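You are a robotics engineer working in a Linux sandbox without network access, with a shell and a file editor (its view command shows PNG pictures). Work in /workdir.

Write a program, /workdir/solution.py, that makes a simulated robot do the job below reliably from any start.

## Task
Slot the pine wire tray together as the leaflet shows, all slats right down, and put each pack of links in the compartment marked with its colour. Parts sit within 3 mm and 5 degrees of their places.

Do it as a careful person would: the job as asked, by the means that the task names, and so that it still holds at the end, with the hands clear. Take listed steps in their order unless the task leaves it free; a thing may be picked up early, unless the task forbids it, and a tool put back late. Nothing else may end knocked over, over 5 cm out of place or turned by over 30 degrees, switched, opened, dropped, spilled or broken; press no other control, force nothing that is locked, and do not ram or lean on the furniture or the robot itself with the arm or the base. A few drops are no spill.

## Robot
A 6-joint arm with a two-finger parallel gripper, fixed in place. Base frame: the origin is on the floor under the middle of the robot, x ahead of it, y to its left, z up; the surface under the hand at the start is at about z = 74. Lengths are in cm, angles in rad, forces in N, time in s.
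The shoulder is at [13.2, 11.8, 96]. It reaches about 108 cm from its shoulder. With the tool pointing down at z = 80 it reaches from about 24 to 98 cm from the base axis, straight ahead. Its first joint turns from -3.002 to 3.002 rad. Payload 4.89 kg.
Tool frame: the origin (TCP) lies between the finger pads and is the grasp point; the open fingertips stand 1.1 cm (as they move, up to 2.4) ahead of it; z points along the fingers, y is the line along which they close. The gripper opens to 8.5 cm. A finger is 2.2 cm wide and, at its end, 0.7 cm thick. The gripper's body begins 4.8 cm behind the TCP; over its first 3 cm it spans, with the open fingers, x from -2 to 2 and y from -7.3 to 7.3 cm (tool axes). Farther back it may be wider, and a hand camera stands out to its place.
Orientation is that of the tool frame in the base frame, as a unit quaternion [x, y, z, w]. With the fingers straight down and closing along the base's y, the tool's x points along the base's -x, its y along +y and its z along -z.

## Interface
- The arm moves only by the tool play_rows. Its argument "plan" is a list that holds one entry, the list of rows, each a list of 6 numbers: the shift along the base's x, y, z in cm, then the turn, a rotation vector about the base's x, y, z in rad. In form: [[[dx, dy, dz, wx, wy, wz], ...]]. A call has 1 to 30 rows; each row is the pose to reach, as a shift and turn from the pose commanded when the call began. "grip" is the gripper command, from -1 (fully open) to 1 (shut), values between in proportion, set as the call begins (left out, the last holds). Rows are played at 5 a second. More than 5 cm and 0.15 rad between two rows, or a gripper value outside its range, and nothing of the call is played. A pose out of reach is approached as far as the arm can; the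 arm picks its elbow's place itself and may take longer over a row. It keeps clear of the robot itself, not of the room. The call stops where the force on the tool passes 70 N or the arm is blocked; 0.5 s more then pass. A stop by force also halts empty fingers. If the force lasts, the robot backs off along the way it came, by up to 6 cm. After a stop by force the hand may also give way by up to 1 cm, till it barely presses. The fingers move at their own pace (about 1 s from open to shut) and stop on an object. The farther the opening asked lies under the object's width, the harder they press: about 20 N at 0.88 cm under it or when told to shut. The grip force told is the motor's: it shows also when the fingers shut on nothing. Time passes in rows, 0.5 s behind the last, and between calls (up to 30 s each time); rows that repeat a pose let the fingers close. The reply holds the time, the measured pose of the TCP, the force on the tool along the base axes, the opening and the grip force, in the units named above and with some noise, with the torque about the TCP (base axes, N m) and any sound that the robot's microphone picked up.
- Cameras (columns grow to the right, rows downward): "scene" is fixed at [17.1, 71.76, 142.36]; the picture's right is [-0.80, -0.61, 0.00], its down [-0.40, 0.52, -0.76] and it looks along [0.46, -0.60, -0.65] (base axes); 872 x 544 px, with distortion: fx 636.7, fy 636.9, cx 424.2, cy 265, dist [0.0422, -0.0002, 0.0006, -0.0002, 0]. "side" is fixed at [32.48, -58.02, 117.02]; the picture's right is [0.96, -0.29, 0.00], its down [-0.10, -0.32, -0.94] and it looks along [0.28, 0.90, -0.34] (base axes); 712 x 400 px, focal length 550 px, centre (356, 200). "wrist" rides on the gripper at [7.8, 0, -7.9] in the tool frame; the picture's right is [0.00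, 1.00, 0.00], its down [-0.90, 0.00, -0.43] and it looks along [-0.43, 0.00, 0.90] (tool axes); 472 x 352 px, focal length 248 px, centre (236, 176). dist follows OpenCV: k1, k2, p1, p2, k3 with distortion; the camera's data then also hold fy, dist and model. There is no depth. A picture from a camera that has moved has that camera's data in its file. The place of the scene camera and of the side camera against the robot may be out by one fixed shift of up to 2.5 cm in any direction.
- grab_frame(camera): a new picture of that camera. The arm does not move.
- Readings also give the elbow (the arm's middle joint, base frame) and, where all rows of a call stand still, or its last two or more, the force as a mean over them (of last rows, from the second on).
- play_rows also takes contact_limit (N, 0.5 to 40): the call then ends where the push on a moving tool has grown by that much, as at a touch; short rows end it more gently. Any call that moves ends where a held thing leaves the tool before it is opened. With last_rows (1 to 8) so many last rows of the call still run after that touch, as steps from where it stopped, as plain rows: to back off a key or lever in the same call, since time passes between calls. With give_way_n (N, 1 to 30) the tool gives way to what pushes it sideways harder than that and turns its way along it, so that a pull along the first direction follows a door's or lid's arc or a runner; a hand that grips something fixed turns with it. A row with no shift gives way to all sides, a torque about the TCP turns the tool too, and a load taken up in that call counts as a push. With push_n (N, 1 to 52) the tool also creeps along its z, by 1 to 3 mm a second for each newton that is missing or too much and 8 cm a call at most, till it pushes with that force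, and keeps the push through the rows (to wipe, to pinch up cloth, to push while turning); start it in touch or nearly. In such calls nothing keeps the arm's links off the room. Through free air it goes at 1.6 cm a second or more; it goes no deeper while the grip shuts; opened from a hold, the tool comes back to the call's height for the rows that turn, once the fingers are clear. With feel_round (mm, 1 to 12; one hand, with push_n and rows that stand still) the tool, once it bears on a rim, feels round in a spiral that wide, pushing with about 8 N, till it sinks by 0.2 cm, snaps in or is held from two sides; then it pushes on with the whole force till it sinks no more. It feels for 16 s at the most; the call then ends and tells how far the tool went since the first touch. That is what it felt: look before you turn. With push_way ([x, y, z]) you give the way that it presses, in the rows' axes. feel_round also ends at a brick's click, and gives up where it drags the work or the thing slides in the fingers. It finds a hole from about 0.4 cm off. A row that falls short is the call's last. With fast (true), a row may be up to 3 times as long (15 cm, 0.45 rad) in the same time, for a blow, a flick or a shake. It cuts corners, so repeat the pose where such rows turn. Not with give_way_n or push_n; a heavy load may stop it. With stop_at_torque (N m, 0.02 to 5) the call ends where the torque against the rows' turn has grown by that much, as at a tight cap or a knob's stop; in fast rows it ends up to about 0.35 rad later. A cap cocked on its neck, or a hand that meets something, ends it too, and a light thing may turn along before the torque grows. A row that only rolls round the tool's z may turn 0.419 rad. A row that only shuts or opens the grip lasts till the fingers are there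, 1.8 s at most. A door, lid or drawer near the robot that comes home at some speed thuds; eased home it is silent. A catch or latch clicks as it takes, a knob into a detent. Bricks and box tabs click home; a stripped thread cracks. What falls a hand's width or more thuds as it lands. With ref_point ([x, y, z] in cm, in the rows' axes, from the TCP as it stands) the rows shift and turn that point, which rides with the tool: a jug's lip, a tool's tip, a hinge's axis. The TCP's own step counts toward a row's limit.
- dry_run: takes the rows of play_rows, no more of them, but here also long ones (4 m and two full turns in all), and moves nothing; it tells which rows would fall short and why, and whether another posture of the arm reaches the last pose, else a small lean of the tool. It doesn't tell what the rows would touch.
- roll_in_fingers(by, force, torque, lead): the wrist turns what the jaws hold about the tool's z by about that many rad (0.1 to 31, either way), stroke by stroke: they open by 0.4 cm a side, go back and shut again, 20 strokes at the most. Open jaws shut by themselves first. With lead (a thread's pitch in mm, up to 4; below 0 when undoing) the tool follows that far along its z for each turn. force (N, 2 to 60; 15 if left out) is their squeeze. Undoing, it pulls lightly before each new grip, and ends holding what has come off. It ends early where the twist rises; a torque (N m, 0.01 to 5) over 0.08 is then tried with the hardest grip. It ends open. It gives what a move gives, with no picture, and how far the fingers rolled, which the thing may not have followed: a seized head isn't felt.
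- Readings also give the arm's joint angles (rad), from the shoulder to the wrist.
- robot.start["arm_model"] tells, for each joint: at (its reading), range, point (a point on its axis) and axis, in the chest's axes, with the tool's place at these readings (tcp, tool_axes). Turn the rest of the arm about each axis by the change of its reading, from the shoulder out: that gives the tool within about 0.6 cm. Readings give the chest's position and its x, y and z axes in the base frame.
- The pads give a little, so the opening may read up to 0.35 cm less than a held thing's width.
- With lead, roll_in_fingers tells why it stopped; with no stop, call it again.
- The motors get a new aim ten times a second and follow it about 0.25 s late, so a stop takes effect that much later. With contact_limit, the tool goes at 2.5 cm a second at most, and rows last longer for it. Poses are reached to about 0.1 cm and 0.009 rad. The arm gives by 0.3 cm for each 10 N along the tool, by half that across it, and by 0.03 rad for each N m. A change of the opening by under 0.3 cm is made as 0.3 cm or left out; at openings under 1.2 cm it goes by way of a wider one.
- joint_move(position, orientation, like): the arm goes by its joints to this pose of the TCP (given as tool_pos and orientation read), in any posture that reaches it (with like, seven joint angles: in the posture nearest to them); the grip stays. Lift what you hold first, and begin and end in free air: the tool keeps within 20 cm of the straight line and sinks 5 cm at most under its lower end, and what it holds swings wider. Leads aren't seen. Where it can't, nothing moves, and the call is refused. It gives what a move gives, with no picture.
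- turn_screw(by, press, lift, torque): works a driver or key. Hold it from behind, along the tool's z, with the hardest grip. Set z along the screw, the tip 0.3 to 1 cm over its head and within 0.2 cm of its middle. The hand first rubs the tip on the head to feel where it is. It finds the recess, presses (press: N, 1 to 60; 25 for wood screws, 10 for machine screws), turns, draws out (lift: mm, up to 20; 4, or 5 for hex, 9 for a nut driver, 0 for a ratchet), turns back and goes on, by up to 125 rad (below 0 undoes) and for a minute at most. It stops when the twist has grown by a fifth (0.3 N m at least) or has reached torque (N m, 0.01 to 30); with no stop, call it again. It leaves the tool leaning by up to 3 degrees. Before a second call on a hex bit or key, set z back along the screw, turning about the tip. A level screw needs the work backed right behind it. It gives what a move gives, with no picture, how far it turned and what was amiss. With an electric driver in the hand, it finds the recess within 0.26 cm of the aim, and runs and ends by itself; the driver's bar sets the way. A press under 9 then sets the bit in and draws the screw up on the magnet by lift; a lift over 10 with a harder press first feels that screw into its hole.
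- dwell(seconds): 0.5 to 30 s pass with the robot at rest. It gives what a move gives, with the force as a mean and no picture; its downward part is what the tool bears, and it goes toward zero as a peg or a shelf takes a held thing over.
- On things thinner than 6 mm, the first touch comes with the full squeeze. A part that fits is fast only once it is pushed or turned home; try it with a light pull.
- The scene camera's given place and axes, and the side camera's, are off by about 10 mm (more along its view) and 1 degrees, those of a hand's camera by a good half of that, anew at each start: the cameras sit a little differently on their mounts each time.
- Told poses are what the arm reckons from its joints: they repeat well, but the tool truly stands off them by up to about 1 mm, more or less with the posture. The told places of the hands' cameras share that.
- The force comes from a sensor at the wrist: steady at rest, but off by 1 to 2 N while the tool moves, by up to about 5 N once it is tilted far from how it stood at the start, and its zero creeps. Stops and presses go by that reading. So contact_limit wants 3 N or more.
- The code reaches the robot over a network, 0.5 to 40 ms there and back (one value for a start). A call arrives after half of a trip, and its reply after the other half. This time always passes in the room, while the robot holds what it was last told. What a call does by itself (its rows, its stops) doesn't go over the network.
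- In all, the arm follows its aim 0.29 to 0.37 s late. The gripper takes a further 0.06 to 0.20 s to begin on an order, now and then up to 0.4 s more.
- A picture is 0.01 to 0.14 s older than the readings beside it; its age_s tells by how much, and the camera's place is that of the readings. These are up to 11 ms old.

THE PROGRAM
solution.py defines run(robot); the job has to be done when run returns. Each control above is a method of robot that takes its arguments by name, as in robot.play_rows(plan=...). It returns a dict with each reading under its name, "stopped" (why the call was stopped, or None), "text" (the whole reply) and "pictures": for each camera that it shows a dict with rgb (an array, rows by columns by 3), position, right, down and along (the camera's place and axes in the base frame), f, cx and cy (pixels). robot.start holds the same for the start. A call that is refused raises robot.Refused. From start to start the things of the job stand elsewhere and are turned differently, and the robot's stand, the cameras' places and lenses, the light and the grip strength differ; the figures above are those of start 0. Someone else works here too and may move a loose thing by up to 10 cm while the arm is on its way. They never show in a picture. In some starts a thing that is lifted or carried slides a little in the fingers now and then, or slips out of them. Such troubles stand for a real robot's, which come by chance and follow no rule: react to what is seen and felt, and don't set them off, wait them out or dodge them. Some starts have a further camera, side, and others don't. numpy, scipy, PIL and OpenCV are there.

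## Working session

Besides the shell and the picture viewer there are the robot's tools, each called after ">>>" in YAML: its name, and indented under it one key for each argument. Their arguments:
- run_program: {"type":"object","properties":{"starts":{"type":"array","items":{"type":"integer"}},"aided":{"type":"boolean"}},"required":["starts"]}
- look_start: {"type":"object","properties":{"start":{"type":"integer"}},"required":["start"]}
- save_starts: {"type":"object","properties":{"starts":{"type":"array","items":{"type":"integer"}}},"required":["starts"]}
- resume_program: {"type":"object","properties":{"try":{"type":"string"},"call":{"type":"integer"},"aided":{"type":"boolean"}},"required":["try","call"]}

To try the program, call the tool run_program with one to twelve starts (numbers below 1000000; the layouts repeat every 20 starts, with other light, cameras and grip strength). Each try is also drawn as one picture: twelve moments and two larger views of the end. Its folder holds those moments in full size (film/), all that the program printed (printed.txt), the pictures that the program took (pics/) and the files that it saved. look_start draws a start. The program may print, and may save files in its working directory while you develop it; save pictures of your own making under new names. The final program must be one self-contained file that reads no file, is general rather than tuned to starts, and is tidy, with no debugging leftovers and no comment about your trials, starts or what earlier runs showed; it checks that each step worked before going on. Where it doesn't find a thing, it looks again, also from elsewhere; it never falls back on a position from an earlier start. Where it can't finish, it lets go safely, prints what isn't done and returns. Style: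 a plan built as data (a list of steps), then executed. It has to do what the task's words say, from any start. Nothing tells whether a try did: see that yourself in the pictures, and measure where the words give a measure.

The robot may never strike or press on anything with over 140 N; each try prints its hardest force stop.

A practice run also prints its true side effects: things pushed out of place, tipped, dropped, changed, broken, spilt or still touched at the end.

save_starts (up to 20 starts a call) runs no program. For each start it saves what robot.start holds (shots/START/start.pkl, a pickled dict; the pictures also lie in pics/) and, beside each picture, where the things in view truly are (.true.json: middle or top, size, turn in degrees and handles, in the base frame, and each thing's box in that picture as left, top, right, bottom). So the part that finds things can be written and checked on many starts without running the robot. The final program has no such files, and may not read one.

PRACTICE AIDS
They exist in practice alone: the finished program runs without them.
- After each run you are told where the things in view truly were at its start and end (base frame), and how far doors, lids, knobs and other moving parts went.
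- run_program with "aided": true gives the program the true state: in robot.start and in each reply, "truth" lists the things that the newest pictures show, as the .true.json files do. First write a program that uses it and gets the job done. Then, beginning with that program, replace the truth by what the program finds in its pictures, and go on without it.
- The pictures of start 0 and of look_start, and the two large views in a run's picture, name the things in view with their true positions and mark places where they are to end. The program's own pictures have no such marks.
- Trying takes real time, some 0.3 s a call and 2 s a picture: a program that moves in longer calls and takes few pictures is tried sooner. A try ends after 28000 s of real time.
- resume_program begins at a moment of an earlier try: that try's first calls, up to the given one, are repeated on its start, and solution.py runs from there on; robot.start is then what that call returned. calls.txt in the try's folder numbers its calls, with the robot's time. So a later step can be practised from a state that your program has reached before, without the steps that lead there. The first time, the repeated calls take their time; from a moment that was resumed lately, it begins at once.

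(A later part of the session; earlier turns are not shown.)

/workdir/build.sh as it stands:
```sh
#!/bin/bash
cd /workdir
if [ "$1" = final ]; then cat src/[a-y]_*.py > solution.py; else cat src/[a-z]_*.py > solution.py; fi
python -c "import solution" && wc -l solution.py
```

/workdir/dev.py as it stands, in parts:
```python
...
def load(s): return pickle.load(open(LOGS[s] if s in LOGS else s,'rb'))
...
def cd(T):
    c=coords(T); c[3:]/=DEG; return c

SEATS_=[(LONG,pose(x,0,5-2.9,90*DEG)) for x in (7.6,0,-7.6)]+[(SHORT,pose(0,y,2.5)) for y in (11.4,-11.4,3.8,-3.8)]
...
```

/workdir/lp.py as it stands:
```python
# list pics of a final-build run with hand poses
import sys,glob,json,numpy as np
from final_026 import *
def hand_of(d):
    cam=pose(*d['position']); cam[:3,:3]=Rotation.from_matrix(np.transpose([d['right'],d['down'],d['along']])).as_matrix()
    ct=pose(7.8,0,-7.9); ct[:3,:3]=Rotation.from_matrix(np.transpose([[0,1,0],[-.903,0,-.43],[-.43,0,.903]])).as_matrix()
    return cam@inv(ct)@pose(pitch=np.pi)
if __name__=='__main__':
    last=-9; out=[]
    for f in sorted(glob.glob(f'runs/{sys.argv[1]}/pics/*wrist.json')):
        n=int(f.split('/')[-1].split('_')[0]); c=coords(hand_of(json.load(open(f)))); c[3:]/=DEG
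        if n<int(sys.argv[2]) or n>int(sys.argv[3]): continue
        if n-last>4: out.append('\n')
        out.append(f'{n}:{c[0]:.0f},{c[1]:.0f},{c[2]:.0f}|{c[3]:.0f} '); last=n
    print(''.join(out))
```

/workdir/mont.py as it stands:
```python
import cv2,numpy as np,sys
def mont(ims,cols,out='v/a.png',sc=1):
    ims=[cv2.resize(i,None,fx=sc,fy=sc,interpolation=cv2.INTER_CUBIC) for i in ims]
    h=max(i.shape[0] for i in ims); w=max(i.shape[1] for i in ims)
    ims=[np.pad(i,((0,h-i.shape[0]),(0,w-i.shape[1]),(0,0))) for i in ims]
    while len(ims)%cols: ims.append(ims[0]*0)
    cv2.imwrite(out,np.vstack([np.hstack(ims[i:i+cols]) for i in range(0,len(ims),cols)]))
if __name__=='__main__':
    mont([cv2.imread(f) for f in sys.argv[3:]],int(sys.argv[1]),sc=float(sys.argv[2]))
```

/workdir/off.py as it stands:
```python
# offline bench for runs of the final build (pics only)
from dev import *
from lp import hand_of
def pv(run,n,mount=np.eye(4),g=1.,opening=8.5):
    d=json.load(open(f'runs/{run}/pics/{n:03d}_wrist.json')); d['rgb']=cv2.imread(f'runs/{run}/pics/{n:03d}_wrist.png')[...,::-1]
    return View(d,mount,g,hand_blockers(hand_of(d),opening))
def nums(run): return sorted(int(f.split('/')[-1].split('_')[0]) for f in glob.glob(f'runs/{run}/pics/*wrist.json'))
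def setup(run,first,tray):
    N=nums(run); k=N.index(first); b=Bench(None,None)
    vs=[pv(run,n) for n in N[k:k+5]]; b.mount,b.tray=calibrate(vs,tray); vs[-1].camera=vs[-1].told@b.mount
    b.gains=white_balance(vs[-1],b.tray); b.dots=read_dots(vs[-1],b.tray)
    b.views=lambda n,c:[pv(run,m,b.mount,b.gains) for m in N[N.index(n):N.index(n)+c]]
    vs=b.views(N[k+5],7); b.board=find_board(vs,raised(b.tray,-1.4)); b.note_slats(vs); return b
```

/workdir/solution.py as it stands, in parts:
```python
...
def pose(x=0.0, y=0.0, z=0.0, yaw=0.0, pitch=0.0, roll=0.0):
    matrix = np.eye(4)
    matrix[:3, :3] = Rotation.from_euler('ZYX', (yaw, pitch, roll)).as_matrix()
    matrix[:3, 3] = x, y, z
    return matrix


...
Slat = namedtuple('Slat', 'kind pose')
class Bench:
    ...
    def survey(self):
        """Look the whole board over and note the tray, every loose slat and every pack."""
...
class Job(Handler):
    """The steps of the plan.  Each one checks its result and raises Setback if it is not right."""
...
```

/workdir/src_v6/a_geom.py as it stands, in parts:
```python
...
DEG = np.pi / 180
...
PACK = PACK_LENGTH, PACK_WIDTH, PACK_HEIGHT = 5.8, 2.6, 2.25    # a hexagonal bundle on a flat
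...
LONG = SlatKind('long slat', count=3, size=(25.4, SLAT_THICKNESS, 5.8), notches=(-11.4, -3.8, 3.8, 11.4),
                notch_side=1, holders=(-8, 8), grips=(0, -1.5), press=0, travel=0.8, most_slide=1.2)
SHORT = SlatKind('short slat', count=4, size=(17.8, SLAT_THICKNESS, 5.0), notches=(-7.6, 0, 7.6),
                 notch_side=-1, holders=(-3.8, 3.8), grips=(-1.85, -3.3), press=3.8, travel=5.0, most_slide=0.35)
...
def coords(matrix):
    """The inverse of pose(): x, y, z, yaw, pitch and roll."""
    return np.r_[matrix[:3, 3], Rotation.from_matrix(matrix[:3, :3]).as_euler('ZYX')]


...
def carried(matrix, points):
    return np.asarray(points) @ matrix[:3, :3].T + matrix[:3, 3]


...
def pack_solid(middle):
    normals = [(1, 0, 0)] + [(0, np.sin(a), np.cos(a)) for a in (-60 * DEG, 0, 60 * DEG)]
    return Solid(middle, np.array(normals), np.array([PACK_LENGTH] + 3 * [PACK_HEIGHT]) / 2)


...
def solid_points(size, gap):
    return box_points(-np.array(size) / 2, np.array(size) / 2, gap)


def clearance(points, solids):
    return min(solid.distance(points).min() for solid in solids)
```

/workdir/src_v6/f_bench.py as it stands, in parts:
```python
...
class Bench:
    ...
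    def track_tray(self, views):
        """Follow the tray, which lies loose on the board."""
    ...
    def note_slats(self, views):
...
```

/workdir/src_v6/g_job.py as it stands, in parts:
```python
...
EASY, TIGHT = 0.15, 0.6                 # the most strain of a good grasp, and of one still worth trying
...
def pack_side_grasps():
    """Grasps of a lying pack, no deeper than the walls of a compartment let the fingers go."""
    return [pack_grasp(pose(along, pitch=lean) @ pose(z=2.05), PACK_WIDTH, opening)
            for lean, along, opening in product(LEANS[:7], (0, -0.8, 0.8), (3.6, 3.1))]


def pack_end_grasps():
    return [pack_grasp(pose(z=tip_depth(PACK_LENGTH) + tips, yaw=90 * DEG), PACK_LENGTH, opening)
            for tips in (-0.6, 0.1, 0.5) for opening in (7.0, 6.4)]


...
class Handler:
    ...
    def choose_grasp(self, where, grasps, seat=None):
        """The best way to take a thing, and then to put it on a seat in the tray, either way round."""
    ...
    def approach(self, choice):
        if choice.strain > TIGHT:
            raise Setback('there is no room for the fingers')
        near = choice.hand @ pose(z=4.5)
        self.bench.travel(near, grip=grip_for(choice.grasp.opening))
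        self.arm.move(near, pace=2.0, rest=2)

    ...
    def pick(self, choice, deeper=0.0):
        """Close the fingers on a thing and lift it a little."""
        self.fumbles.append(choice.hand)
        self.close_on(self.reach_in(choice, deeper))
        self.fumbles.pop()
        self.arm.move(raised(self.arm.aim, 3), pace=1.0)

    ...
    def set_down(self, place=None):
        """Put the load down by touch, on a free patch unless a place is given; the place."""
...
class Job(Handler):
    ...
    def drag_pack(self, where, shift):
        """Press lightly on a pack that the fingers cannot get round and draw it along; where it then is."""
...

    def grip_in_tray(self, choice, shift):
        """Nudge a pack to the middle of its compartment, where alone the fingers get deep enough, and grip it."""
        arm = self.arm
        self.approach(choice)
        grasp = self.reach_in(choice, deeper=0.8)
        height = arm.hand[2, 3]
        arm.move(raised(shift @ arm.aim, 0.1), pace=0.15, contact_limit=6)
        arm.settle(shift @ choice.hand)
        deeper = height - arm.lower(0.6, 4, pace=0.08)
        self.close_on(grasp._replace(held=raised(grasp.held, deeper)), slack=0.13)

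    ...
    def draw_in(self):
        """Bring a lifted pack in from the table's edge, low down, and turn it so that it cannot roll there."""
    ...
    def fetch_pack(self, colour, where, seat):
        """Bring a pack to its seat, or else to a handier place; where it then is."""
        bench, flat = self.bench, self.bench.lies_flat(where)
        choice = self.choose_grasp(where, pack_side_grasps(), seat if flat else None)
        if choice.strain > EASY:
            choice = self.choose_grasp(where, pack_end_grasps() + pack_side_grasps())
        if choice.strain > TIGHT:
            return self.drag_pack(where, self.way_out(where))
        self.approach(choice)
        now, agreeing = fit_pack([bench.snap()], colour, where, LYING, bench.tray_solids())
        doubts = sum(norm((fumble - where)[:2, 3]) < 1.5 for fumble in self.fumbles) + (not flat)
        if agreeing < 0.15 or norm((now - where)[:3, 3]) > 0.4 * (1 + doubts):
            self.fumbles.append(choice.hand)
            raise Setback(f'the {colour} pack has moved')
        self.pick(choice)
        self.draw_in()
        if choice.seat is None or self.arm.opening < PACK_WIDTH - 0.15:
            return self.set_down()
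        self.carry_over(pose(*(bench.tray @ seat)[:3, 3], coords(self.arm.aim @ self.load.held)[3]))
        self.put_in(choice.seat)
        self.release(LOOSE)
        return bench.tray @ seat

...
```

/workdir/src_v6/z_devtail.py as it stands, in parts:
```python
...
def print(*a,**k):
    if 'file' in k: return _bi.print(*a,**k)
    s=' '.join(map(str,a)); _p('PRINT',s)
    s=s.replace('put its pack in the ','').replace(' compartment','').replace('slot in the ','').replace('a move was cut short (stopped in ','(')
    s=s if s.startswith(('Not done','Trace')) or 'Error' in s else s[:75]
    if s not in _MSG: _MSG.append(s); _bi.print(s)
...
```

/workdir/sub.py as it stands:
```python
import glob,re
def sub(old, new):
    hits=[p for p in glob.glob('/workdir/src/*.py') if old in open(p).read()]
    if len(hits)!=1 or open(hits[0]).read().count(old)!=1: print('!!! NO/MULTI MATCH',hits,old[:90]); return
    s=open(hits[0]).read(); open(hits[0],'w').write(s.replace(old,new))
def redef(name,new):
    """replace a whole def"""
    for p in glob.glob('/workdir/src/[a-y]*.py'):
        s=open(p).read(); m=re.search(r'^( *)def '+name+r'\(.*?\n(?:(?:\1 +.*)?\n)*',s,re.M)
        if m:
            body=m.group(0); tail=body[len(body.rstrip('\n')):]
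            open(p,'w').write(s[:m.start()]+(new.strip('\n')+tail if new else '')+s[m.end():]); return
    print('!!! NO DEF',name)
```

```bash
cd /workdir; cat mkres.py | cut -c1-220; python - <<'E'
from sub import *
sub('''            return self.drag_pack(where, self.way_out(where))
''','''            return self.make_room(colour, where)
''')
sub('''    def grip_in_tray(self, choice, shift):''','''    def make_room(self, colour, where):
        """Set aside a neighbour that crowds a pack, or else drag the pack itself; where the pack then is."""
        bench, way_out = self.bench, self.way_out(where)
        body = carried(where, solid_points(PACK, 1))
        crowding = [other for other, near in bench.packs.items() if clearance(body, [pack_solid(near)]) < 1.5]
        bench.packs[colour] = where
        for other in crowding:
            choice = self.choose_grasp(bench.packs[other], pack_end_grasps() + pack_side_grasps())
            if choice.strain < TIGHT:
                del bench.packs[other]
                self.approach(choice)
                self.pick(choice)
                self.draw_in()
                bench.packs[other] = self.set_down()
                return where
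        return self.drag_pack(where, way_out)

    def grip_in_tray(self, choice, shift):''')
E
sed -n 373,378p runs/037_start1200/calls.txt
```

```text
# mkres.py RUN [STAGE] : dev build that resumes at the pack phase
from dev import *
import re,os
run=sys.argv[1]; S=pickle.load(open('S.pkl','rb')); mount,plate,g=S[run]
txt=open(f'runs/{run}/out.txt').read(); head=txt[:txt.index('>> stock_pack')]
def P(s):
    c=np.array(re.findall(r'-?[\d.]+',s),float); c[3:]*=DEG; return pose(*c)
t=re.findall(r'#\d+ t=(\S+)',head)[-1]
call=[l.split()[0] for l in open(f'runs/{run}/calls.txt') if l.split()[1]==t and 'play' in l][-1]
board=P(re.findall(r'find_board (<.*>)',head)[0])
st=[P(s) for s in re.findall(r'<.*?>',re.search(r'   standing (.*)',head).group(1))]
hold=[(inv(board)@w@pose(a,0,(HOLDER[2]-k.size[2])/2)).tolist() for w,k in zip(st,3*[LONG]+4*[SHORT]) for a in k.holders]
dots={c:(float(x),float(y)) for c,x,y in re.findall(r'(\w+):\((\S+) (\S+?)\)',re.search(r'read_dots (.*)',head).group(1))}
os.system('./build.sh')
open('solution.py','a').write(f'''
def _fk(self):
    b=self.bench; b.mount=np.array({mount.tolist()}); b.gains=np.array({g.tolist()}); b.tray=np.array({plate.tolist()}); b.board=np.array({board.tolist()})
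    b.holders=list(np.array({hold})); b.dots={dots}
    b.seated=[Slat(*s.arguments) for s in _bp() if 'slot' in s.what]
    b.survey()
Job.find_kit=_fk
_bp=build_plan
def build_plan(): return [s for s in _bp() if 'slot' not in s.what]
STAGE=iter({sys.argv[2] if len(sys.argv)>2 else []})
_pi=Job.put_in
def _put(self,seat):
    o=None if _S.get('staged')==tuple(seat[:2,3]) else next(STAGE,None); _S['staged']=tuple(seat[:2,3])
    if o is None: return _pi(self,seat)
    _p('STAGE',o); arm=self.arm
    cx,cy,dx,dy,yaw=o; seat=pose(cx,cy)@seat
    seat=min((seat@pose(yaw=yaw*DEG),seat@pose(yaw=(yaw+180)*DEG)),key=lambda s:abs(coords(self.bench.tray@s@inv(self.load.held))[3]))
    _pi(self,seat); z=arm.aim[2,3]
    if abs(dx)>1.5 or abs(dy)>1.5:
        self.release(LOOSE); d=np.array([dx,dy,0.]); u=unit(d)
        h=self.bench.tray@pose(*(-2.6*u))@pose(*seat[:2,3],1.15+tip_depth(0),90*DEG if abs(dy)>abs(dx) else 0)
        self.drag_pack(self.bench.tray@seat,pose(*d)); raise Setback('STAGED')
    arm.move(raised(arm.aim,.9)); arm.move(pose(dx,dy)@arm.aim,pace=.3); arm.lower(1,3,pace=.1)
Job.put_in=_put
''')
print('call',call)
373 707.2 s play_rows
374 710.8 s play_rows
375 710.8 s grab_frame
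376 712.5 s play_rows
377 712.5 s grab_frame
378 717.3 s play_rows
```

```bash
cd /workdir; ./build.sh; python - <<'E'
from dev import *
r=pickle.load(open('P37.pkl','rb'))['037_start1200']
open('solution.py','a').write(f'''
def _fk(self):
    b=self.bench; b.mount=np.array({r['mount'].tolist()}); b.gains=np.array({r['gains'].tolist()}); b.tray=np.array({r['tray'].tolist()}); b.board=np.array({r['board'].tolist()})
    b.holders=[pose(a,y,.8) for a in (-3.8,3.8) for y in (-18,-22,-26,-30)]+[pose(a,y,.8) for a in (-8,8) for y in (20,24.5,29)]; b.dots={r['dots']}
    b.seated=[Slat(*s.arguments) for s in _bp() if 'slot' in s.what]
    b.survey()
Job.find_kit=_fk
_bp=build_plan
def build_plan(): return [s for s in _bp() if 'slat' not in s.what]
''')
E
python -c "import solution"
```

```text
1730 solution.py
```

>>> resume_program:
  try: "037_start1200"
  call: 376

```text
start 1200: the program ran to its end; ended at 1198 s after 240 calls; force stops 0; side effects: none; picture: runs/038_start1200/film.png
truly, at the start (base frame, cm): long notched slat middle [64.5, 41.0, 77.9], turned 0.0 degrees; long notched slat middle [64.5, 45.5, 77.9], turned 0.0 degrees; long notched slat middle [64.5, 50.0, 77.9], turned 0.0 degrees; short notched slat middle [64.5, 3.0, 77.5], turned -90.0 degrees; short notched slat middle [64.5, -1.0, 77.5], turned -90.0 degrees; short notched slat middle [64.5, -5.0, 77.5], turned -90.0 degrees; short notched slat middle [64.5, -9.0, 77.5], turned -90.0 degrees; red link pack middle [52.5, 18.5, 76.1], turned 0.0 degrees; blue link pack middle [46.6, 30.6, 75.1], turned 89.0 degrees; black link pack middle [45.1, 23.2, 75.1], turned 71.0 degrees; green link pack middle [52.5, 8.5, 76.1], turned 0.0 degrees; white link pack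 middle [52.5, 28.5, 76.1], turned 0.0 degrees; yellow link pack middle [52.5, 13.5, 76.1], turned 0.0 degrees; grooved pine floor middle [68.0, 21.0, 75.7], turned -90.0 degrees; tray kit board middle [64.5, 21.0, 75.3], turned -90.0 degrees; wire tray leaflet middle [96.1, 10.8, 87.3], turned -99.0 degrees
truly, at the end (base frame, cm): long notched slat middle [75.8, 21.0, 78.5], turned 90.0 degrees; long notched slat middle [68.2, 21.0, 78.5], turned -90.0 degrees; long notched slat middle [60.6, 21.0, 78.5], turned 90.0 degrees; short notched slat middle [68.2, 32.4, 78.9], turned -90.0 degrees; short notched slat middle [68.2, 9.6, 78.9], turned -90.0 degrees; short notched slat middle [68.2, 17.2, 78.9], turned -90.0 degrees; short notched slat middle [68.2, 24.8, 78.9], turned -90.0 degrees; red link pack middle [72.0, 28.6, 77.5], turned -89.0 degrees; blue link pack middle [72.1, 21.0, 77.5], turned 90.0 degrees; black link pack middle [72.0, 13.4, 77.5], turned 91.0 degrees; green link pack middle [64.4, 28.6, 77.5], turned -89.0 degrees; white link pack middle [64.4, 21.1, 77.5], turned -89.0 degrees; yellow link pack middle [64.4, 13.4, 77.5], turned -89.0 degrees; tray kit board middle [64.5, 21.0, 75.3], turned -90.0 degrees; grooved pine floor middle [68.2, 21.0, 75.7], turned -90.0 degrees
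The tray is slotted together and stocked.
sim t 1197.6 pics 48 real 480
```

```bash
cd /workdir; grep ">> fetch_pack\|make_room\|drag_pack\|= set_down" runs/038_start1200/out.txt | cut -c1-80 | head -7; ./build.sh final; awk 'length>120{print FILENAME": "FNR}' solution.py; echo "leftovers:"; grep -nE "truth|open\(|pickle|_fk|_bp|DROP|out\.txt" solution.py; cp solution.py final_039.py; rm -rf src_v7; cp -r src src_v7
```

```text
>> fetch_pack red <55.39 15.85 76.12|-11.7 0.0 0.0> <3.80 7.60 1.12|90.0 0.0 0.0
>> make_room red <55.39 15.85 76.12|-11.7 0.0 0.0>
   = set_down <52.49 0.87 76.12|-179.7 0.0 0.0>
   = make_room red <55.39 15.85 76.12|-11.7 0.0 0.0>
>> fetch_pack red <55.40 15.84 76.12|-11.3 0.0 0.0> <3.80 7.60 1.12|90.0 0.0 0.0
>> fetch_pack blue <46.55 30.57 75.12|-91.1 0.0 0.0> <3.80 0.00 1.12|90.0 0.0 0.
   = set_down <52.39 19.87 76.12|-89.7 0.0 0.0>
1667 solution.py
leftovers:
```

>>> run_program:
  starts: [1401,1424,1449,1470,1491,1513,1537,1558,1579,1588,1606,1620]

```text
start 1401: the program ran to its end; ended at 939 s after 494 calls; force stops 0; side effects: none; picture: runs/039_start1401/film.png
truly, at the start (base frame, cm): long notched slat middle [69.5, 41.0, 77.9], turned 0.0 degrees; long notched slat middle [69.5, 45.5, 77.9], turned 0.0 degrees; long notched slat middle [69.5, 50.0, 77.9], turned 0.0 degrees; short notched slat middle [69.5, 3.0, 77.5], turned -90.0 degrees; short notched slat middle [69.5, -1.0, 77.5], turned -90.0 degrees; short notched slat middle [69.5, -5.0, 77.5], turned -90.0 degrees; short notched slat middle [69.5, -9.0, 77.5], turned -90.0 degrees; red link pack middle [57.5, 18.5, 76.1], turned 0.0 degrees; blue link pack middle [53.1, 34.8, 76.1], turned 55.0 degrees; black link pack middle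 [51.3, 22.0, 75.1], turned 83.0 degrees; green link pack middle [57.5, 8.5, 76.1], turned 0.0 degrees; white link pack middle [57.5, 28.5, 76.1], turned 0.0 degrees; yellow link pack middle [57.5, 13.5, 76.1], turned 0.0 degrees; tray kit board middle [69.5, 21.0, 75.3], turned -90.0 degrees; grooved pine floor middle [73.0, 21.0, 75.7], turned -90.0 degrees
truly, at the end (base frame, cm): long notched slat middle [80.7, 21.0, 78.5], turned 90.0 degrees; long notched slat middle [73.1, 21.0, 78.5], turned -90.0 degrees; long notched slat middle [65.5, 21.1, 78.5], turned -90.0 degrees; short notched slat middle [73.1, 32.4, 78.9], turned -90.0 degrees; short notched slat middle [73.1, 9.6, 78.9], turned -90.0 degrees; short notched slat middle [73.1, 24.8, 78.9], turned -90.0 degrees; short notched slat middle [73.1, 17.2, 78.9], turned -90.0 degrees; red link pack middle [77.1, 28.6, 77.5], turned 90.0 degrees; blue link pack middle [76.9, 21.0, 77.5], turned 89.0 degrees; black link pack middle [77.0, 13.4, 77.5], turned -91.0 degrees; green link pack middle [69.4, 28.7, 77.5], turned 89.0 degrees; white link pack middle [69.5, 21.1, 77.5], turned 90.0 degrees; yellow link pack middle [69.4, 13.4, 77.5], turned 90.0 degrees; tray kit board middle [69.5, 21.0, 75.3], turned -90.0 degrees; grooved pine floor middle [73.1, 21.0, 75.7], turned -90.0 degrees
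put its pack in the far right compartment: the black pack is not where it was
put its pack in the near middle compartment: the fingers did not close on it as they should
The tray is slotted together and stocked.

start 1424: the program ran to its end; ended at 1065 s after 590 calls; force stops 0; side effects: none; picture: runs/039_start1424/film.png
truly, at the start (base frame, cm): long notched slat middle [69.5, 41.0, 77.9], turned 0.0 degrees; long notched slat middle [69.5, 45.5, 77.9], turned 0.0 degrees; long notched slat middle [69.5, 50.0, 77.9], turned 0.0 degrees; short notched slat middle [69.5, 3.0, 77.5], turned -90.0 degrees; short notched slat middle [69.5, -1.0, 77.5], turned -90.0 degrees; short notched slat middle [69.5, -5.0, 77.5], turned -90.0 degrees; short notched slat middle [69.5, -9.0, 77.5], turned -90.0 degrees; red link pack middle [57.5, 18.5, 76.1], turned 0.0 degrees; blue link pack middle [57.5, 33.5, 76.1], turned 0.0 degrees; black link pack middle [50.5, 26.4, 75.1], turned -86.0 degrees; green link pack middle [57.5, 8.5, 76.1], turned 0.0 degrees; white link pack middle [57.5, 28.5, 76.1], turned 0.0 degrees; yellow link pack middle [57.5, 13.5, 76.1], turned 0.0 degrees
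truly, at the end (base frame, cm): long notched slat middle [80.7, 21.0, 78.5], turned 90.0 degrees; long notched slat middle [73.0, 21.0, 78.5], turned -90.0 degrees; long notched slat middle [65.5, 21.0, 78.5], turned -90.0 degrees; short notched slat middle [73.1, 32.4, 78.9], turned -90.0 degrees; short notched slat middle [73.1, 9.6, 78.9], turned -90.0 degrees; short notched slat middle [73.1, 24.8, 78.9], turned -90.0 degrees; short notched slat middle [73.1, 17.2, 78.9], turned -90.0 degrees; red link pack middle [76.9, 28.7, 77.5], turned 90.0 degrees; blue link pack middle [76.9, 21.1, 77.5], turned -90.0 degrees; black link pack middle [77.0, 13.5, 77.5], turned 90.0 degrees; green link pack middle [69.4, 28.7, 77.5], turned -90.0 degrees; white link pack middle [69.2, 21.1, 77.5], turned -90.0 degrees; yellow link pack middle [69.3, 13.4, 77.5], turned 90.0 degrees; tray kit board middle [69.5, 21.0, 75.3], turned -90.0 degrees; grooved pine floor middle [73.0, 21.0, 75.7], turned -90.0 degrees
put its pack in the far left compartment: a move was cut short (stopped in row 9: the held thing left the tool; the commanded pose is now the measured one)
put its pack in the near right compartment: the yellow pack has moved
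The tray is slotted together and stocked.

start 1449: the program ran to its end; ended at 966 s after 503 calls; force stops 0; side effects: none; picture: runs/039_start1449/film.png
truly, at the start (base frame, cm): long notched slat middle [69.5, 36.0, 77.9], turned 0.0 degrees; long notched slat middle [69.5, 40.5, 77.9], turned 0.0 degrees; long notched slat middle [69.5, 45.0, 77.9], turned 0.0 degrees; short notched slat middle [69.5, -2.0, 77.5], turned -90.0 degrees; short notched slat middle [69.5, -6.0, 77.5], turned -90.0 degrees; short notched slat middle [69.5, -10.0, 77.5], turned -90.0 degrees; short notched slat middle [69.5, -14.0, 77.5], turned -90.0 degrees; red link pack middle [57.5, 13.5, 76.1], turned 0.0 degrees; blue link pack middle [50.8, 28.8, 75.1], turned -75.0 degrees; black link pack middle [57.5, 18.5, 76.1], turned 0.0 degrees; green link pack middle [57.5, 3.5, 76.1], turned 0.0 degrees; white link pack middle [57.5, 23.5, 76.1], turned 0.0 degrees; yellow link pack middle [57.5, 8.5, 76.1], turned 0.0 degrees
truly, at the end (base frame, cm): long notched slat middle [80.7, 16.0, 78.5], turned -90.0 degrees; long notched slat middle [73.1, 16.0, 78.5], turned -90.0 degrees; long notched slat middle [65.5, 16.0, 78.5], turned -90.0 degrees; short notched slat middle [73.1, 12.2, 78.9], turned -90.0 degrees; short notched slat middle [73.1, 27.4, 78.9], turned -90.0 degrees; short notched slat middle [73.1, 4.6, 78.9], turned -90.0 degrees; short notched slat middle [73.1, 19.8, 78.9], turned -90.0 degrees; red link pack middle [76.9, 23.6, 77.5], turned 90.0 degrees; blue link pack middle [76.8, 16.0, 77.5], turned 90.0 degrees; black link pack middle [76.8, 8.5, 77.5], turned -90.0 degrees; green link pack middle [69.3, 23.6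, 77.5], turned -90.0 degrees; white link pack middle [69.3, 16.0, 77.5], turned -90.0 degrees; yellow link pack middle [69.4, 8.5, 77.5], turned -90.0 degrees; tray kit board middle [69.5, 16.0, 75.3], turned -90.0 degrees; grooved pine floor middle [73.0, 16.0, 75.7], turned -90.0 degrees
slot in the left end short slat: the short slat has slid in the fingers
put its pack in the far middle compartment: a move was cut short (stopped in row 4: the held thing left the tool; the commanded pose is now the measured one)
The tray is slotted together and stocked.

start 1470: the program ran to its end; ended at 1149 s after 587 calls; force stops 0; side effects: none; picture: runs/039_start1470/film.png
truly, at the start (base frame, cm): long notched slat middle [69.5, 41.0, 77.9], turned 0.0 degrees; long notched slat middle [69.5, 45.5, 77.9], turned 0.0 degrees; long notched slat middle [69.5, 50.0, 77.9], turned 0.0 degrees; short notched slat middle [69.5, 3.0, 77.5], turned -90.0 degrees; short notched slat middle [69.5, -1.0, 77.5], turned -90.0 degrees; short notched slat middle [69.5, -5.0, 77.5], turned -90.0 degrees; short notched slat middle [69.5, -9.0, 77.5], turned -90.0 degrees; red link pack middle [57.5, 18.5, 76.1], turned 0.0 degrees; blue link pack middle [50.2, 36.0, 75.1], turned -86.0 degrees; black link pack middle [57.5, 23.5, 76.1], turned 0.0 degrees; green link pack middle [56.0, 7.0, 76.1], turned -19.0 degrees; white link pack middle [53.8, 28.8, 76.1], turned -27.0 degrees; yellow link pack middle [57.5, 13.5, 76.1], turned 0.0 degrees
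truly, at the end (base frame, cm): long notched slat middle [80.7, 21.0, 78.5], turned 90.0 degrees; long notched slat middle [73.1, 21.0, 78.5], turned 90.0 degrees; long notched slat middle [65.5, 21.0, 78.5], turned -90.0 degrees; short notched slat middle [73.1, 17.2, 78.9], turned -90.0 degrees; short notched slat middle [73.1, 32.4, 78.9], turned -90.0 degrees; short notched slat middle [73.1, 9.6, 78.9], turned -90.0 degrees; short notched slat middle [73.1, 24.9, 78.9], turned -90.0 degrees; red link pack middle [76.9, 28.6, 77.5], turned 90.0 degrees; blue link pack middle [76.9, 21.1, 77.5], turned -90.0 degrees; black link pack middle [77.0, 13.5, 77.5], turned -90.0 degrees; green link pack middle [69.3, 28.7, 77.5], turned -90.0 degrees; white link pack middle [69.4, 21.0, 77.5], turned -90.0 degrees; yellow link pack middle [69.3, 13.5, 77.5], turned -90.0 degrees; tray kit board middle [69.5, 21.0, 75.3], turned -90.0 degrees; grooved pine floor middle [73.1, 21.0, 75.7], turned -90.0 degrees
slot in the left end short slat: the short slat has slid in the fingers
slot in the left inner short slat: the short slat has slid in the fingers
slot in the right inner short slat: the short slat has slid in the fingers
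slot in the right inner short slat: a move was cut short (stopped in row 5: the held thing left the tool; the commanded pose is now the measured one)
The tray is slotted together and stocked.

start 1491: the program ran to its end; ended at 807 s after 441 calls; force stops 0; side effects: none; picture: runs/039_start1491/film.png
truly, at the start (base frame, cm): long notched slat middle [69.5, 36.0, 77.9], turned 0.0 degrees; long notched slat middle [69.5, 40.5, 77.9], turned 0.0 degrees; long notched slat middle [69.5, 45.0, 77.9], turned 0.0 degrees; short notched slat middle [69.5, -2.0, 77.5], turned -90.0 degrees; short notched slat middle [69.5, -6.0, 77.5], turned -90.0 degrees; short notched slat middle [69.5, -10.0, 77.5], turned -90.0 degrees; short notched slat middle [69.5, -14.0, 77.5], turned -90.0 degrees; red link pack middle [51.5, 15.4, 75.1], turned -95.0 degrees; blue link pack middle [59.3, 28.5, 76.1], turned -4.0 degrees; black link pack middle [57.5, 18.5, 76.1], turned 0.0 degrees; green link pack middle [57.5, 3.5, 76.1], turned 0.0 degrees; white link pack middle [57.5, 23.5, 76.1], turned 0.0 degrees; yellow link pack middle [57.5, 8.5, 76.1], turned 0.0 degrees; tray kit board middle [69.5, 16.0, 75.3], turned -90.0 degrees; grooved pine floor middle [73.0, 16.0, 75.7], turned -90.0 degrees
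truly, at the end (base frame, cm): long notched slat middle [80.6, 16.1, 78.5], turned 90.0 degrees; long notched slat middle [73.0, 16.1, 78.5], turned 90.0 degrees; long notched slat middle [65.3, 16.1, 78.5], turned -90.0 degrees; short notched slat middle [72.9, 27.5, 78.9], turned -90.0 degrees; short notched slat middle [73.0, 4.8, 78.9], turned -90.0 degrees; short notched slat middle [73.0, 20.0, 78.9], turned -90.0 degrees; short notched slat middle [73.0, 12.4, 78.9], turned -90.0 degrees; red link pack middle [76.7, 23.7, 77.5], turned -90.0 degrees; blue link pack middle [76.8, 16.2, 77.5], turned -90.0 degrees; black link pack middle [76.8, 8.6, 77.5], turned 90.0 degrees; green link pack middle [69.2, 23.7, 77.5], turned -89.0 degrees; white link pack middle [69.1, 16.1, 77.5], turned -89.0 degrees; yellow link pack middle [69.2, 8.6, 77.5], turned -90.0 degrees; tray kit board middle [69.5, 16.0, 75.3], turned -90.0 degrees; grooved pine floor middle [73.0, 16.1, 75.7], turned -90.0 degrees
put its pack in the far left compartment: a move was cut short (stopped in row 6: the held thing left the tool; the commanded pose is now the measured one)
The tray is slotted together and stocked.

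start 1513: the program ran to its end; ended at 1022 s after 516 calls; force stops 0; side effects: none; picture: runs/039_start1513/film.png
truly, at the start (base frame, cm): long notched slat middle [74.5, 36.0, 77.9], turned 0.0 degrees; long notched slat middle [74.5, 40.5, 77.9], turned 0.0 degrees; long notched slat middle [74.5, 45.0, 77.9], turned 0.0 degrees; short notched slat middle [74.5, -2.0, 77.5], turned -90.0 degrees; short notched slat middle [74.5, -6.0, 77.5], turned -90.0 degrees; short notched slat middle [74.5, -10.0, 77.5], turned -90.0 degrees; short notched slat middle [74.5, -14.0, 77.5], turned -90.0 degrees; red link pack middle [62.5, 13.5, 76.1], turned 0.0 degrees; blue link pack middle [64.7, 30.7, 76.1], turned -89.0 degrees; black link pack middle [62.5, 18.5, 76.1], turned 0.0 degrees; green link pack middle [55.5, 4.0, 75.1], turned -68.0 degrees; white link pack middle [62.5, 23.5, 76.1], turned 0.0 degrees; yellow link pack middle [62.5, 8.5, 76.1], turned 0.0 degrees
truly, at the end (base frame, cm): long notched slat middle [85.7, 16.0, 78.5], turned -90.0 degrees; long notched slat middle [78.1, 16.0, 78.5], turned 90.0 degrees; long notched slat middle [70.5, 16.0, 78.5], turned 90.0 degrees; short notched slat middle [78.1, 27.5, 78.9], turned -90.0 degrees; short notched slat middle [78.1, 4.6, 78.9], turned -90.0 degrees; short notched slat middle [78.1, 19.9, 78.9], turned -90.0 degrees; short notched slat middle [78.1, 12.3, 78.9], turned -90.0 degrees; red link pack middle [82.1, 23.6, 77.5], turned 89.0 degrees; blue link pack middle [81.9, 16.0, 77.5], turned -90.0 degrees; black link pack middle [81.9, 8.4, 77.5], turned -90.0 degrees; green link pack middle [74.3, 23.7, 77.5], turned -90.0 degrees; white link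 pack middle [74.4, 16.1, 77.5], turned -90.0 degrees; yellow link pack middle [74.3, 8.4, 77.5], turned -90.0 degrees; tray kit board middle [74.5, 16.0, 75.3], turned -90.0 degrees; grooved pine floor middle [78.0, 16.0, 75.7], turned -90.0 degrees
slot in the middle long slat: a move was cut short (stopped in row 15: the held thing left the tool; the commanded pose is now the measured one)
slot in the right inner short slat: the short slat has slid in the fingers
The tray is slotted together and stocked.

start 1537: the program ran to its end; ended at 3955 s after 1810 calls; force stops 0; side effects: none; picture: runs/039_start1537/film.png
truly, at the start (base frame, cm): long notched slat middle [64.5, 36.0, 77.9], turned 0.0 degrees; long notched slat middle [64.5, 40.5, 77.9], turned 0.0 degrees; long notched slat middle [64.5, 45.0, 77.9], turned 0.0 degrees; short notched slat middle [64.5, -2.0, 77.5], turned -90.0 degrees; short notched slat middle [64.5, -6.0, 77.5], turned -90.0 degrees; short notched slat middle [64.5, -10.0, 77.5], turned -90.0 degrees; short notched slat middle [64.5, -14.0, 77.5], turned -90.0 degrees; red link pack middle [52.5, 13.5, 76.1], turned 0.0 degrees; blue link pack middle [52.5, 28.5, 76.1], turned 0.0 degrees; black link pack middle [45.8, 21.9, 75.1], turned 110.0 degrees; green link pack middle [52.5, 3.5, 76.1], turned 0.0 degrees; white link pack middle [52.5, 23.5, 76.1], turned 0.0 degrees; yellow link pack middle [52.5, 8.5, 76.1], turned 0.0 degrees; tray kit board middle [64.5, 16.0, 75.3], turned -90.0 degrees; grooved pine floor middle [68.0, 16.0, 75.7], turned -90.0 degrees
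truly, at the end (base frame, cm): long notched slat middle [75.7, 16.1, 78.5], turned -90.0 degrees; long notched slat middle [68.1, 16.0, 78.5], turned -90.0 degrees; long notched slat middle [60.5, 16.0, 78.5], turned -90.0 degrees; short notched slat middle [68.1, 27.5, 78.9], turned -90.0 degrees; short notched slat middle [68.1, 4.6, 78.9], turned -90.0 degrees; short notched slat middle [66.3, 49.1, 77.5], turned -90.0 degrees; short notched slat middle [68.1, 19.9, 78.9], turned -90.0 degrees; red link pack middle [52.5, 13.5, 76.1], turned 0.0 degrees; blue link pack middle [52.5, 28.5, 76.1], turned 0.0 degrees; black link pack middle [45.8, 21.9, 75.1], turned 110.0 degrees; green link pack middle [52.5, 3.5, 76.1], turned 0.0 degrees; white link pack middle [52.5, 23.5, 76.1], turned 0.0 degrees; yellow link pack middle [52.5, 8.5, 76.1], turned 0.0 degrees; grooved pine floor middle [68.1, 16.0, 75.7], turned -90.0 degrees; tray kit board middle [64.5, 16.0, 75.3], turned -90.0 degrees; blue work t-shirt middle [97.3, 47.4, 79.0], its own corners (two of the hem, then the upper outer ends) [[107.2, 43.1, 74.6], [104.0, 45.0, 74.5], [107.0, 51.4, 77.4], [107.0, 50.0, 74.8]], the middle of its top edge [91.4, 49.6, 82.2], 12% lying open
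slot in the left inner short slat: the short slat has slid in the fingers
slot in the right inner short slat: no short slat was found standing free
slot in the right inner short slat: a move was cut short (stopped in row 7: the force on the tool changed by as much as was asked; the commanded pose now lies on the row's line, as far along as the tool got)
slot in the right inner short slat: no short slat was found standing free
slot in the right inner short slat: a move was cut short (stopped in row 7: the force on the tool changed by as much as was asked; the commanded pose now lies on the row's line, as far along as the tool got)
slot in the right inner short slat: no short slat was found standing free
slot in the right inner short slat: a move was cut short (stopped in row 6: the force on the tool changed by as much as was asked; the commanded pose now lies on the row's line, as far along as the tool got)
slot in the right inner short slat: no short slat was found standing free
slot in the right inner short slat: no short slat was found standing free
Not done: slot in the right inner short slat; press the left end short slat right down; press the right end short slat right down; press the left inner short slat right down; press the right inner short slat right down; put its pack in the far left compartment; put its pack in the far middle compartment; put its pack in the far right compartment; put its pack in the near left compartment; put its pack in the near middle compartment; put its pack in the near right compartment; stand clear

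start 1558: the program ran to its end; ended at 1041 s after 593 calls; force stops 0; side effects: none; picture: runs/039_start1558/film.png
truly, at the start (base frame, cm): long notched slat middle [74.5, 41.0, 77.9], turned 0.0 degrees; long notched slat middle [74.5, 45.5, 77.9], turned 0.0 degrees; long notched slat middle [74.5, 50.0, 77.9], turned 0.0 degrees; short notched slat middle [74.5, 3.0, 77.5], turned -90.0 degrees; short notched slat middle [74.5, -1.0, 77.5], turned -90.0 degrees; short notched slat middle [74.5, -5.0, 77.5], turned -90.0 degrees; short notched slat middle [74.5, -9.0, 77.5], turned -90.0 degrees; red link pack middle [62.5, 18.5, 76.1], turned 0.0 degrees; blue link pack middle [59.3, 34.8, 76.1], turned 140.0 degrees; black link pack middle [62.5, 23.5, 76.1], turned 0.0 degrees; green link pack middle [62.5, 8.5, 76.1], turned 0.0 degrees; white link pack middle [54.5, 27.7, 75.1], turned 85.0 degrees; yellow link pack middle [62.5, 13.5, 76.1], turned 0.0 degrees
truly, at the end (base frame, cm): long notched slat middle [85.7, 21.1, 78.5], turned -90.0 degrees; long notched slat middle [78.0, 21.0, 78.5], turned -90.0 degrees; long notched slat middle [70.5, 21.0, 78.5], turned 90.0 degrees; short notched slat middle [78.1, 32.4, 78.9], turned -90.0 degrees; short notched slat middle [78.1, 9.7, 78.9], turned -90.0 degrees; short notched slat middle [78.1, 24.8, 78.9], turned -90.0 degrees; short notched slat middle [78.1, 17.2, 78.9], turned -90.0 degrees; red link pack middle [81.9, 28.6, 77.5], turned 90.0 degrees; blue link pack middle [81.9, 21.0, 77.5], turned 90.0 degrees; black link pack middle [81.9, 13.4, 77.5], turned -89.0 degrees; green link pack middle [74.3, 28.7, 77.5], turned -90.0 degrees; white link pack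 middle [74.2, 21.1, 77.5], turned 90.0 degrees; yellow link pack middle [74.3, 13.5, 77.5], turned -90.0 degrees; tray kit board middle [74.5, 21.0, 75.3], turned -90.0 degrees; grooved pine floor middle [78.1, 21.0, 75.7], turned -90.0 degrees; wire tray leaflet middle [103.3, 10.8, 87.3], turned -91.0 degrees
put its pack in the near left compartment: a move was cut short (stopped in row 4: the held thing left the tool; the commanded pose is now the measured one)
put its pack in the near middle compartment: a move was cut short (stopped in row 13: the held thing left the tool; the commanded pose is now the measured one)
The tray is slotted together and stocked.

start 1579: the program ran to its end; ended at 880 s after 468 calls; force stops 0; side effects: none; picture: runs/039_start1579/film.png
truly, at the start (base frame, cm): long notched slat middle [64.5, 36.0, 77.9], turned 0.0 degrees; long notched slat middle [64.5, 40.5, 77.9], turned 0.0 degrees; long notched slat middle [64.5, 45.0, 77.9], turned 0.0 degrees; short notched slat middle [64.5, -2.0, 77.5], turned -90.0 degrees; short notched slat middle [64.5, -6.0, 77.5], turned -90.0 degrees; short notched slat middle [64.5, -10.0, 77.5], turned -90.0 degrees; short notched slat middle [64.5, -14.0, 77.5], turned -90.0 degrees; red link pack middle [52.5, 13.5, 76.1], turned 0.0 degrees; blue link pack middle [51.2, 28.0, 76.1], turned 107.0 degrees; black link pack middle [46.8, 19.3, 75.8], turned -143.0 degrees; green link pack middle [52.7, 2.5, 76.1], turned -12.0 degrees; white link pack middle [45.0, 26.4, 75.1], turned 80.0 degrees; yellow link pack middle [52.5, 8.5, 76.1], turned 0.0 degrees; tray kit board middle [64.5, 16.0, 75.3], turned -90.0 degrees; grooved pine floor middle [68.0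, 16.0, 75.7], turned -90.0 degrees
truly, at the end (base frame, cm): long notched slat middle [75.8, 15.9, 78.5], turned 90.0 degrees; long notched slat middle [68.2, 15.9, 78.5], turned -90.0 degrees; long notched slat middle [60.6, 15.9, 78.5], turned 90.0 degrees; short notched slat middle [68.2, 27.3, 78.9], turned -90.0 degrees; short notched slat middle [68.2, 4.4, 78.9], turned -90.0 degrees; short notched slat middle [68.2, 19.7, 78.9], turned -90.0 degrees; short notched slat middle [68.2, 12.0, 78.9], turned -90.0 degrees; red link pack middle [72.0, 23.3, 77.5], turned 90.0 degrees; blue link pack middle [72.0, 16.0, 77.5], turned 90.0 degrees; black link pack middle [72.1, 8.2, 77.5], turned -90.0 degrees; green link pack middle [64.4, 23.6, 77.5], turned -91.0 degrees; white link pack middle [64.4, 15.9, 77.5], turned 89.0 degrees; yellow link pack middle [64.5, 8.2, 77.5], turned 90.0 degrees; tray kit board middle [64.5, 16.0, 75.3], turned -90.0 degrees; grooved pine floor middle [68.1, 15.9, 75.7], turned -90.0 degrees
put its pack in the near right compartment: the yellow pack has moved
The tray is slotted together and stocked.

start 1588: the program ran to its end; ended at 1918 s after 865 calls; force stops 0; side effects: none; picture: runs/039_start1588/film.png
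truly, at the start (base frame, cm): long notched slat middle [84.5, 46.0, 77.9], turned 0.0 degrees; long notched slat middle [84.5, 50.5, 77.9], turned 0.0 degrees; long notched slat middle [84.5, 55.0, 77.9], turned 0.0 degrees; short notched slat middle [84.5, 8.0, 77.5], turned -90.0 degrees; short notched slat middle [84.5, 4.0, 77.5], turned -90.0 degrees; short notched slat middle [84.5, 0.0, 77.5], turned -90.0 degrees; short notched slat middle [84.5, -4.0, 77.5], turned -90.0 degrees; red link pack middle [72.5, 23.5, 76.1], turned 0.0 degrees; blue link pack middle [70.5, 41.1, 76.1], turned 75.0 degrees; black link pack middle [72.5, 28.5, 76.1], turned 0.0 degrees; green link pack middle [72.5, 13.5, 76.1], turned 0.0 degrees; white link pack middle [72.5, 33.5, 76.1], turned 0.0 degrees; yellow link pack middle [65.1, 20.3, 75.1], turned -106.0 degrees; tray kit board middle [84.5, 26.0, 75.3], turned -90.0 degrees
truly, at the end (base frame, cm): long notched slat middle [95.5, 26.0, 78.5], turned 90.0 degrees; long notched slat middle [87.9, 25.9, 78.5], turned -90.0 degrees; long notched slat middle [70.7, 56.7, 75.9], turned -76.0 degrees; short notched slat middle [84.5, 8.0, 77.5], turned -90.0 degrees; short notched slat middle [84.5, 4.0, 77.5], turned -90.0 degrees; short notched slat middle [84.5, 0.0, 77.5], turned -90.0 degrees; short notched slat middle [84.5, -4.0, 77.5], turned -90.0 degrees; red link pack middle [72.5, 23.5, 76.1], turned 0.0 degrees; blue link pack middle [70.6, 41.1, 76.1], turned 75.0 degrees; black link pack middle [72.5, 28.5, 76.1], turned 0.0 degrees; green link pack middle [72.5, 13.5, 76.1], turned 0.0 degrees; white link pack middle [72.5, 33.5, 76.1], turned 0.0 degrees; yellow link pack middle [65.1, 20.1, 75.1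], turned -106.0 degrees; tray kit board middle [84.5, 26.0, 75.3], turned -90.0 degrees; grooved pine floor middle [87.9, 26.0, 75.7], turned -90.0 degrees
slot in the near long slat: the long slat did not go into its slot
slot in the near long slat: no long slat was found standing free
slot in the near long slat: no long slat was found standing free
slot in the near long slat: no long slat was found standing free
slot in the near long slat: no long slat was found standing free
slot in the near long slat: no long slat was found standing free
slot in the near long slat: a move was cut short (stopped in row 6: the held thing left the tool; the commanded pose is now the measured one)
slot in the near long slat: the fingers did not close on it as they should
Not done: slot in the near long slat; slot in the left end short slat; slot in the right end short slat; slot in the left inner short slat; slot in the right inner short slat; press the left end short slat right down; press the right end short slat right down; press the left inner short slat right down; press the right inner short slat right down; put its pack in the far left compartment; put its pack in the far middle compartment; put its pack in the far right compartment; put its pack in the near left compartment; put its pack in the near middle compartment; put its pack in the near right compartment; stand clear

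start 1606: the program ran to its end; ended at 904 s after 478 calls; force stops 0; side effects: none; picture: runs/039_start1606/film.png
truly, at the start (base frame, cm): long notched slat middle [69.5, 31.0, 77.9], turned 0.0 degrees; long notched slat middle [69.5, 35.5, 77.9], turned 0.0 degrees; long notched slat middle [69.5, 40.0, 77.9], turned 0.0 degrees; short notched slat middle [69.5, -7.0, 77.5], turned -90.0 degrees; short notched slat middle [69.5, -11.0, 77.5], turned -90.0 degrees; short notched slat middle [69.5, -15.0, 77.5], turned -90.0 degrees; short notched slat middle [69.5, -19.0, 77.5], turned -90.0 degrees; red link pack middle [57.5, 8.5, 76.1], turned 0.0 degrees; blue link pack middle [56.3, 27.0, 76.1], turned 13.0 degrees; black link pack middle [50.4, 11.1, 75.1], turned -90.0 degrees; green link pack middle [50.7, -1.0, 75.1], turned -71.0 degrees; white link pack middle [50.7, 18.4, 75.6], turned 3.0 degrees; yellow link pack middle [57.5, 3.5, 76.1], turned 0.0 degrees; tray kit board middle [69.5, 11.0, 75.3], turned -90.0 degrees; grooved pine floor middle [73.0, 11.0, 75.7], turned -90.0 degrees
truly, at the end (base frame, cm): long notched slat middle [80.6, 11.0, 78.5], turned -90.0 degrees; long notched slat middle [73.1, 11.0, 78.5], turned 90.0 degrees; long notched slat middle [65.5, 11.1, 78.5], turned -90.0 degrees; short notched slat middle [73.1, 22.4, 78.9], turned -90.0 degrees; short notched slat middle [73.1, -0.4, 78.9], turned -90.0 degrees; short notched slat middle [73.1, 14.8, 78.9], turned -90.0 degrees; short notched slat middle [73.1, 7.2, 78.9], turned -90.0 degrees; red link pack middle [76.9, 18.7, 77.5], turned 90.0 degrees; blue link pack middle [76.9, 11.0, 77.5], turned 89.0 degrees; black link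 pack middle [76.9, 3.4, 77.5], turned -91.0 degrees; green link pack middle [69.3, 18.7, 77.5], turned -91.0 degrees; white link pack middle [69.3, 11.1, 77.5], turned 90.0 degrees; yellow link pack middle [69.3, 3.5, 77.5], turned 89.0 degrees; tray kit board middle [69.5, 11.0, 75.3], turned -90.0 degrees; grooved pine floor middle [73.0, 11.0, 75.7], turned -90.0 degrees
put its pack in the near left compartment: a move was cut short (stopped in row 7: the held thing left the tool; the commanded pose is now the measured one)
put its pack in the near middle compartment: a move was cut short (stopped in row 4: the held thing left the tool; the commanded pose is now the measured one)
The tray is slotted together and stocked.

start 1620: the program ran to its end; ended at 1049 s after 527 calls; force stops 0; side effects: none; picture: runs/039_start1620/film.png
truly, at the start (base frame, cm): long notched slat middle [64.5, 41.0, 77.9], turned 0.0 degrees; long notched slat middle [64.5, 45.5, 77.9], turned 0.0 degrees; long notched slat middle [64.5, 50.0, 77.9], turned 0.0 degrees; short notched slat middle [64.5, 3.0, 77.5], turned -90.0 degrees; short notched slat middle [64.5, -1.0, 77.5], turned -90.0 degrees; short notched slat middle [64.5, -5.0, 77.5], turned -90.0 degrees; short notched slat middle [64.5, -9.0, 77.5], turned -90.0 degrees; red link pack middle [52.5, 18.5, 76.1], turned 0.0 degrees; blue link pack middle [46.6, 30.6, 75.1], turned 89.0 degrees; black link pack middle [45.1, 23.2, 75.1], turned 71.0 degrees; green link pack middle [52.5, 8.5, 76.1], turned 0.0 degrees; white link pack middle [52.5, 28.5, 76.1], turned 0.0 degrees; yellow link pack middle [52.5, 13.5, 76.1], turned 0.0 degrees; tray kit board middle [64.5, 21.0, 75.3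], turned -90.0 degrees; grooved pine floor middle [68.0, 21.0, 75.7], turned -90.0 degrees; wire tray leaflet middle [96.1, 10.7, 87.3], turned -99.0 degrees
truly, at the end (base frame, cm): long notched slat middle [75.7, 21.0, 78.5], turned 90.0 degrees; long notched slat middle [68.1, 21.0, 78.5], turned -90.0 degrees; long notched slat middle [60.5, 21.0, 78.5], turned 90.0 degrees; short notched slat middle [68.1, 32.4, 78.9], turned -90.0 degrees; short notched slat middle [68.1, 9.6, 78.9], turned -90.0 degrees; short notched slat middle [68.1, 24.8, 78.9], turned -90.0 degrees; short notched slat middle [68.1, 17.2, 78.9], turned -90.0 degrees; red link pack middle [71.9, 28.7, 77.5], turned -91.0 degrees; blue link pack middle [71.9, 21.0, 77.5], turned 90.0 degrees; black link pack middle [72.0, 13.4, 77.5], turned 90.0 degrees; green link pack middle [64.4, 28.6, 77.5], turned -90.0 degrees; white link pack middle [64.4, 21.0, 77.5], turned -90.0 degrees; yellow link pack middle [64.3, 13.4, 77.5], turned -90.0 degrees; tray kit board middle [64.5, 21.0, 75.3], turned -90.0 degrees; grooved pine floor middle [68.0, 21.0, 75.7], turned -90.0 degrees
slot in the middle long slat: a move was cut short (stopped in row 14: the held thing left the tool; the commanded pose is now the measured one)
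put its pack in the far right compartment: the black pack has moved
The tray is slotted together and stocked.
```

```bash
cd /workdir; cat > t30.py <<'E'
# replay the surveys of a final-build run
from off import *
run=sys.argv[1]; bx,by,ns,lo,hi=map(float,sys.argv[2:7]); d='runs/'+run
N=nums(run); H={n:hand_of(json.load(open(f'{d}/pics/{n:03d}_wrist.json'))) for n in N}
k=next(i for i,n in enumerate(N) if abs(coords(H[n])[3]+90*DEG)<.1)-1
b=setup(run,N[k],pose(bx+3.5,by,76.4)); b.seated=[Slat(*s) for s in SEATS_[:int(ns)]]
SV=[n for i,n in enumerate(N[:-6]) if lo<=n<=hi and norm(H[n][:3,3]-(bx+7.5,by+4,100.4))<2 and norm(H[N[i+1]][:3,3]-(bx+.5,by-4,100.4))<2]
if __name__=='__main__':
  for n in SV:
    vs=b.views(n,7); b.standing,b.strays=[],[]; b.track_tray(vs[:2]); b.note_slats(vs)
    print(n,'stand',[cd(s.pose)[[0,1,3]].round(1).tolist() for s in b.standing if s.kind==(SHORT if ns>2 else LONG)],'stray',[cd(s.pose).round(1).tolist() for s in b.strays])
E
export OMP_NUM_THREADS=1 OPENBLAS_NUM_THREADS=1; (python t30.py 039_start1537 64.5 16 6 150 520 > o1.txt & python t30.py 039_start1588 84.5 26 2 60 420 > o2.txt; wait); cat o1.txt; echo; cat o2.txt
```

```text
229 stand [[64.5, -13.9, 0.0]] stray []
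297 stand [] stray [[66.2, 49.1, 77.5, -0.3, -0.0, -2.0]]
337 stand [] stray [[66.2, 49.2, 77.5, -0.3, -0.0, -2.1]]
376 stand [] stray [[66.7, 49.1, 77.5, -0.9, -0.2, -2.0]]
415 stand [] stray [[66.3, 49.1, 77.5, -0.6, -0.1, -2.0]]
454 stand [] stray [[66.4, 49.2, 77.5, -0.4, 0.1, -1.9]]
492 stand [] stray [[66.3, 49.1, 77.5, -0.2, 0.1, -2.2]]
507 stand [] stray [[66.2, 49.1, 77.5, -0.6, -0.1, -1.5]]
```

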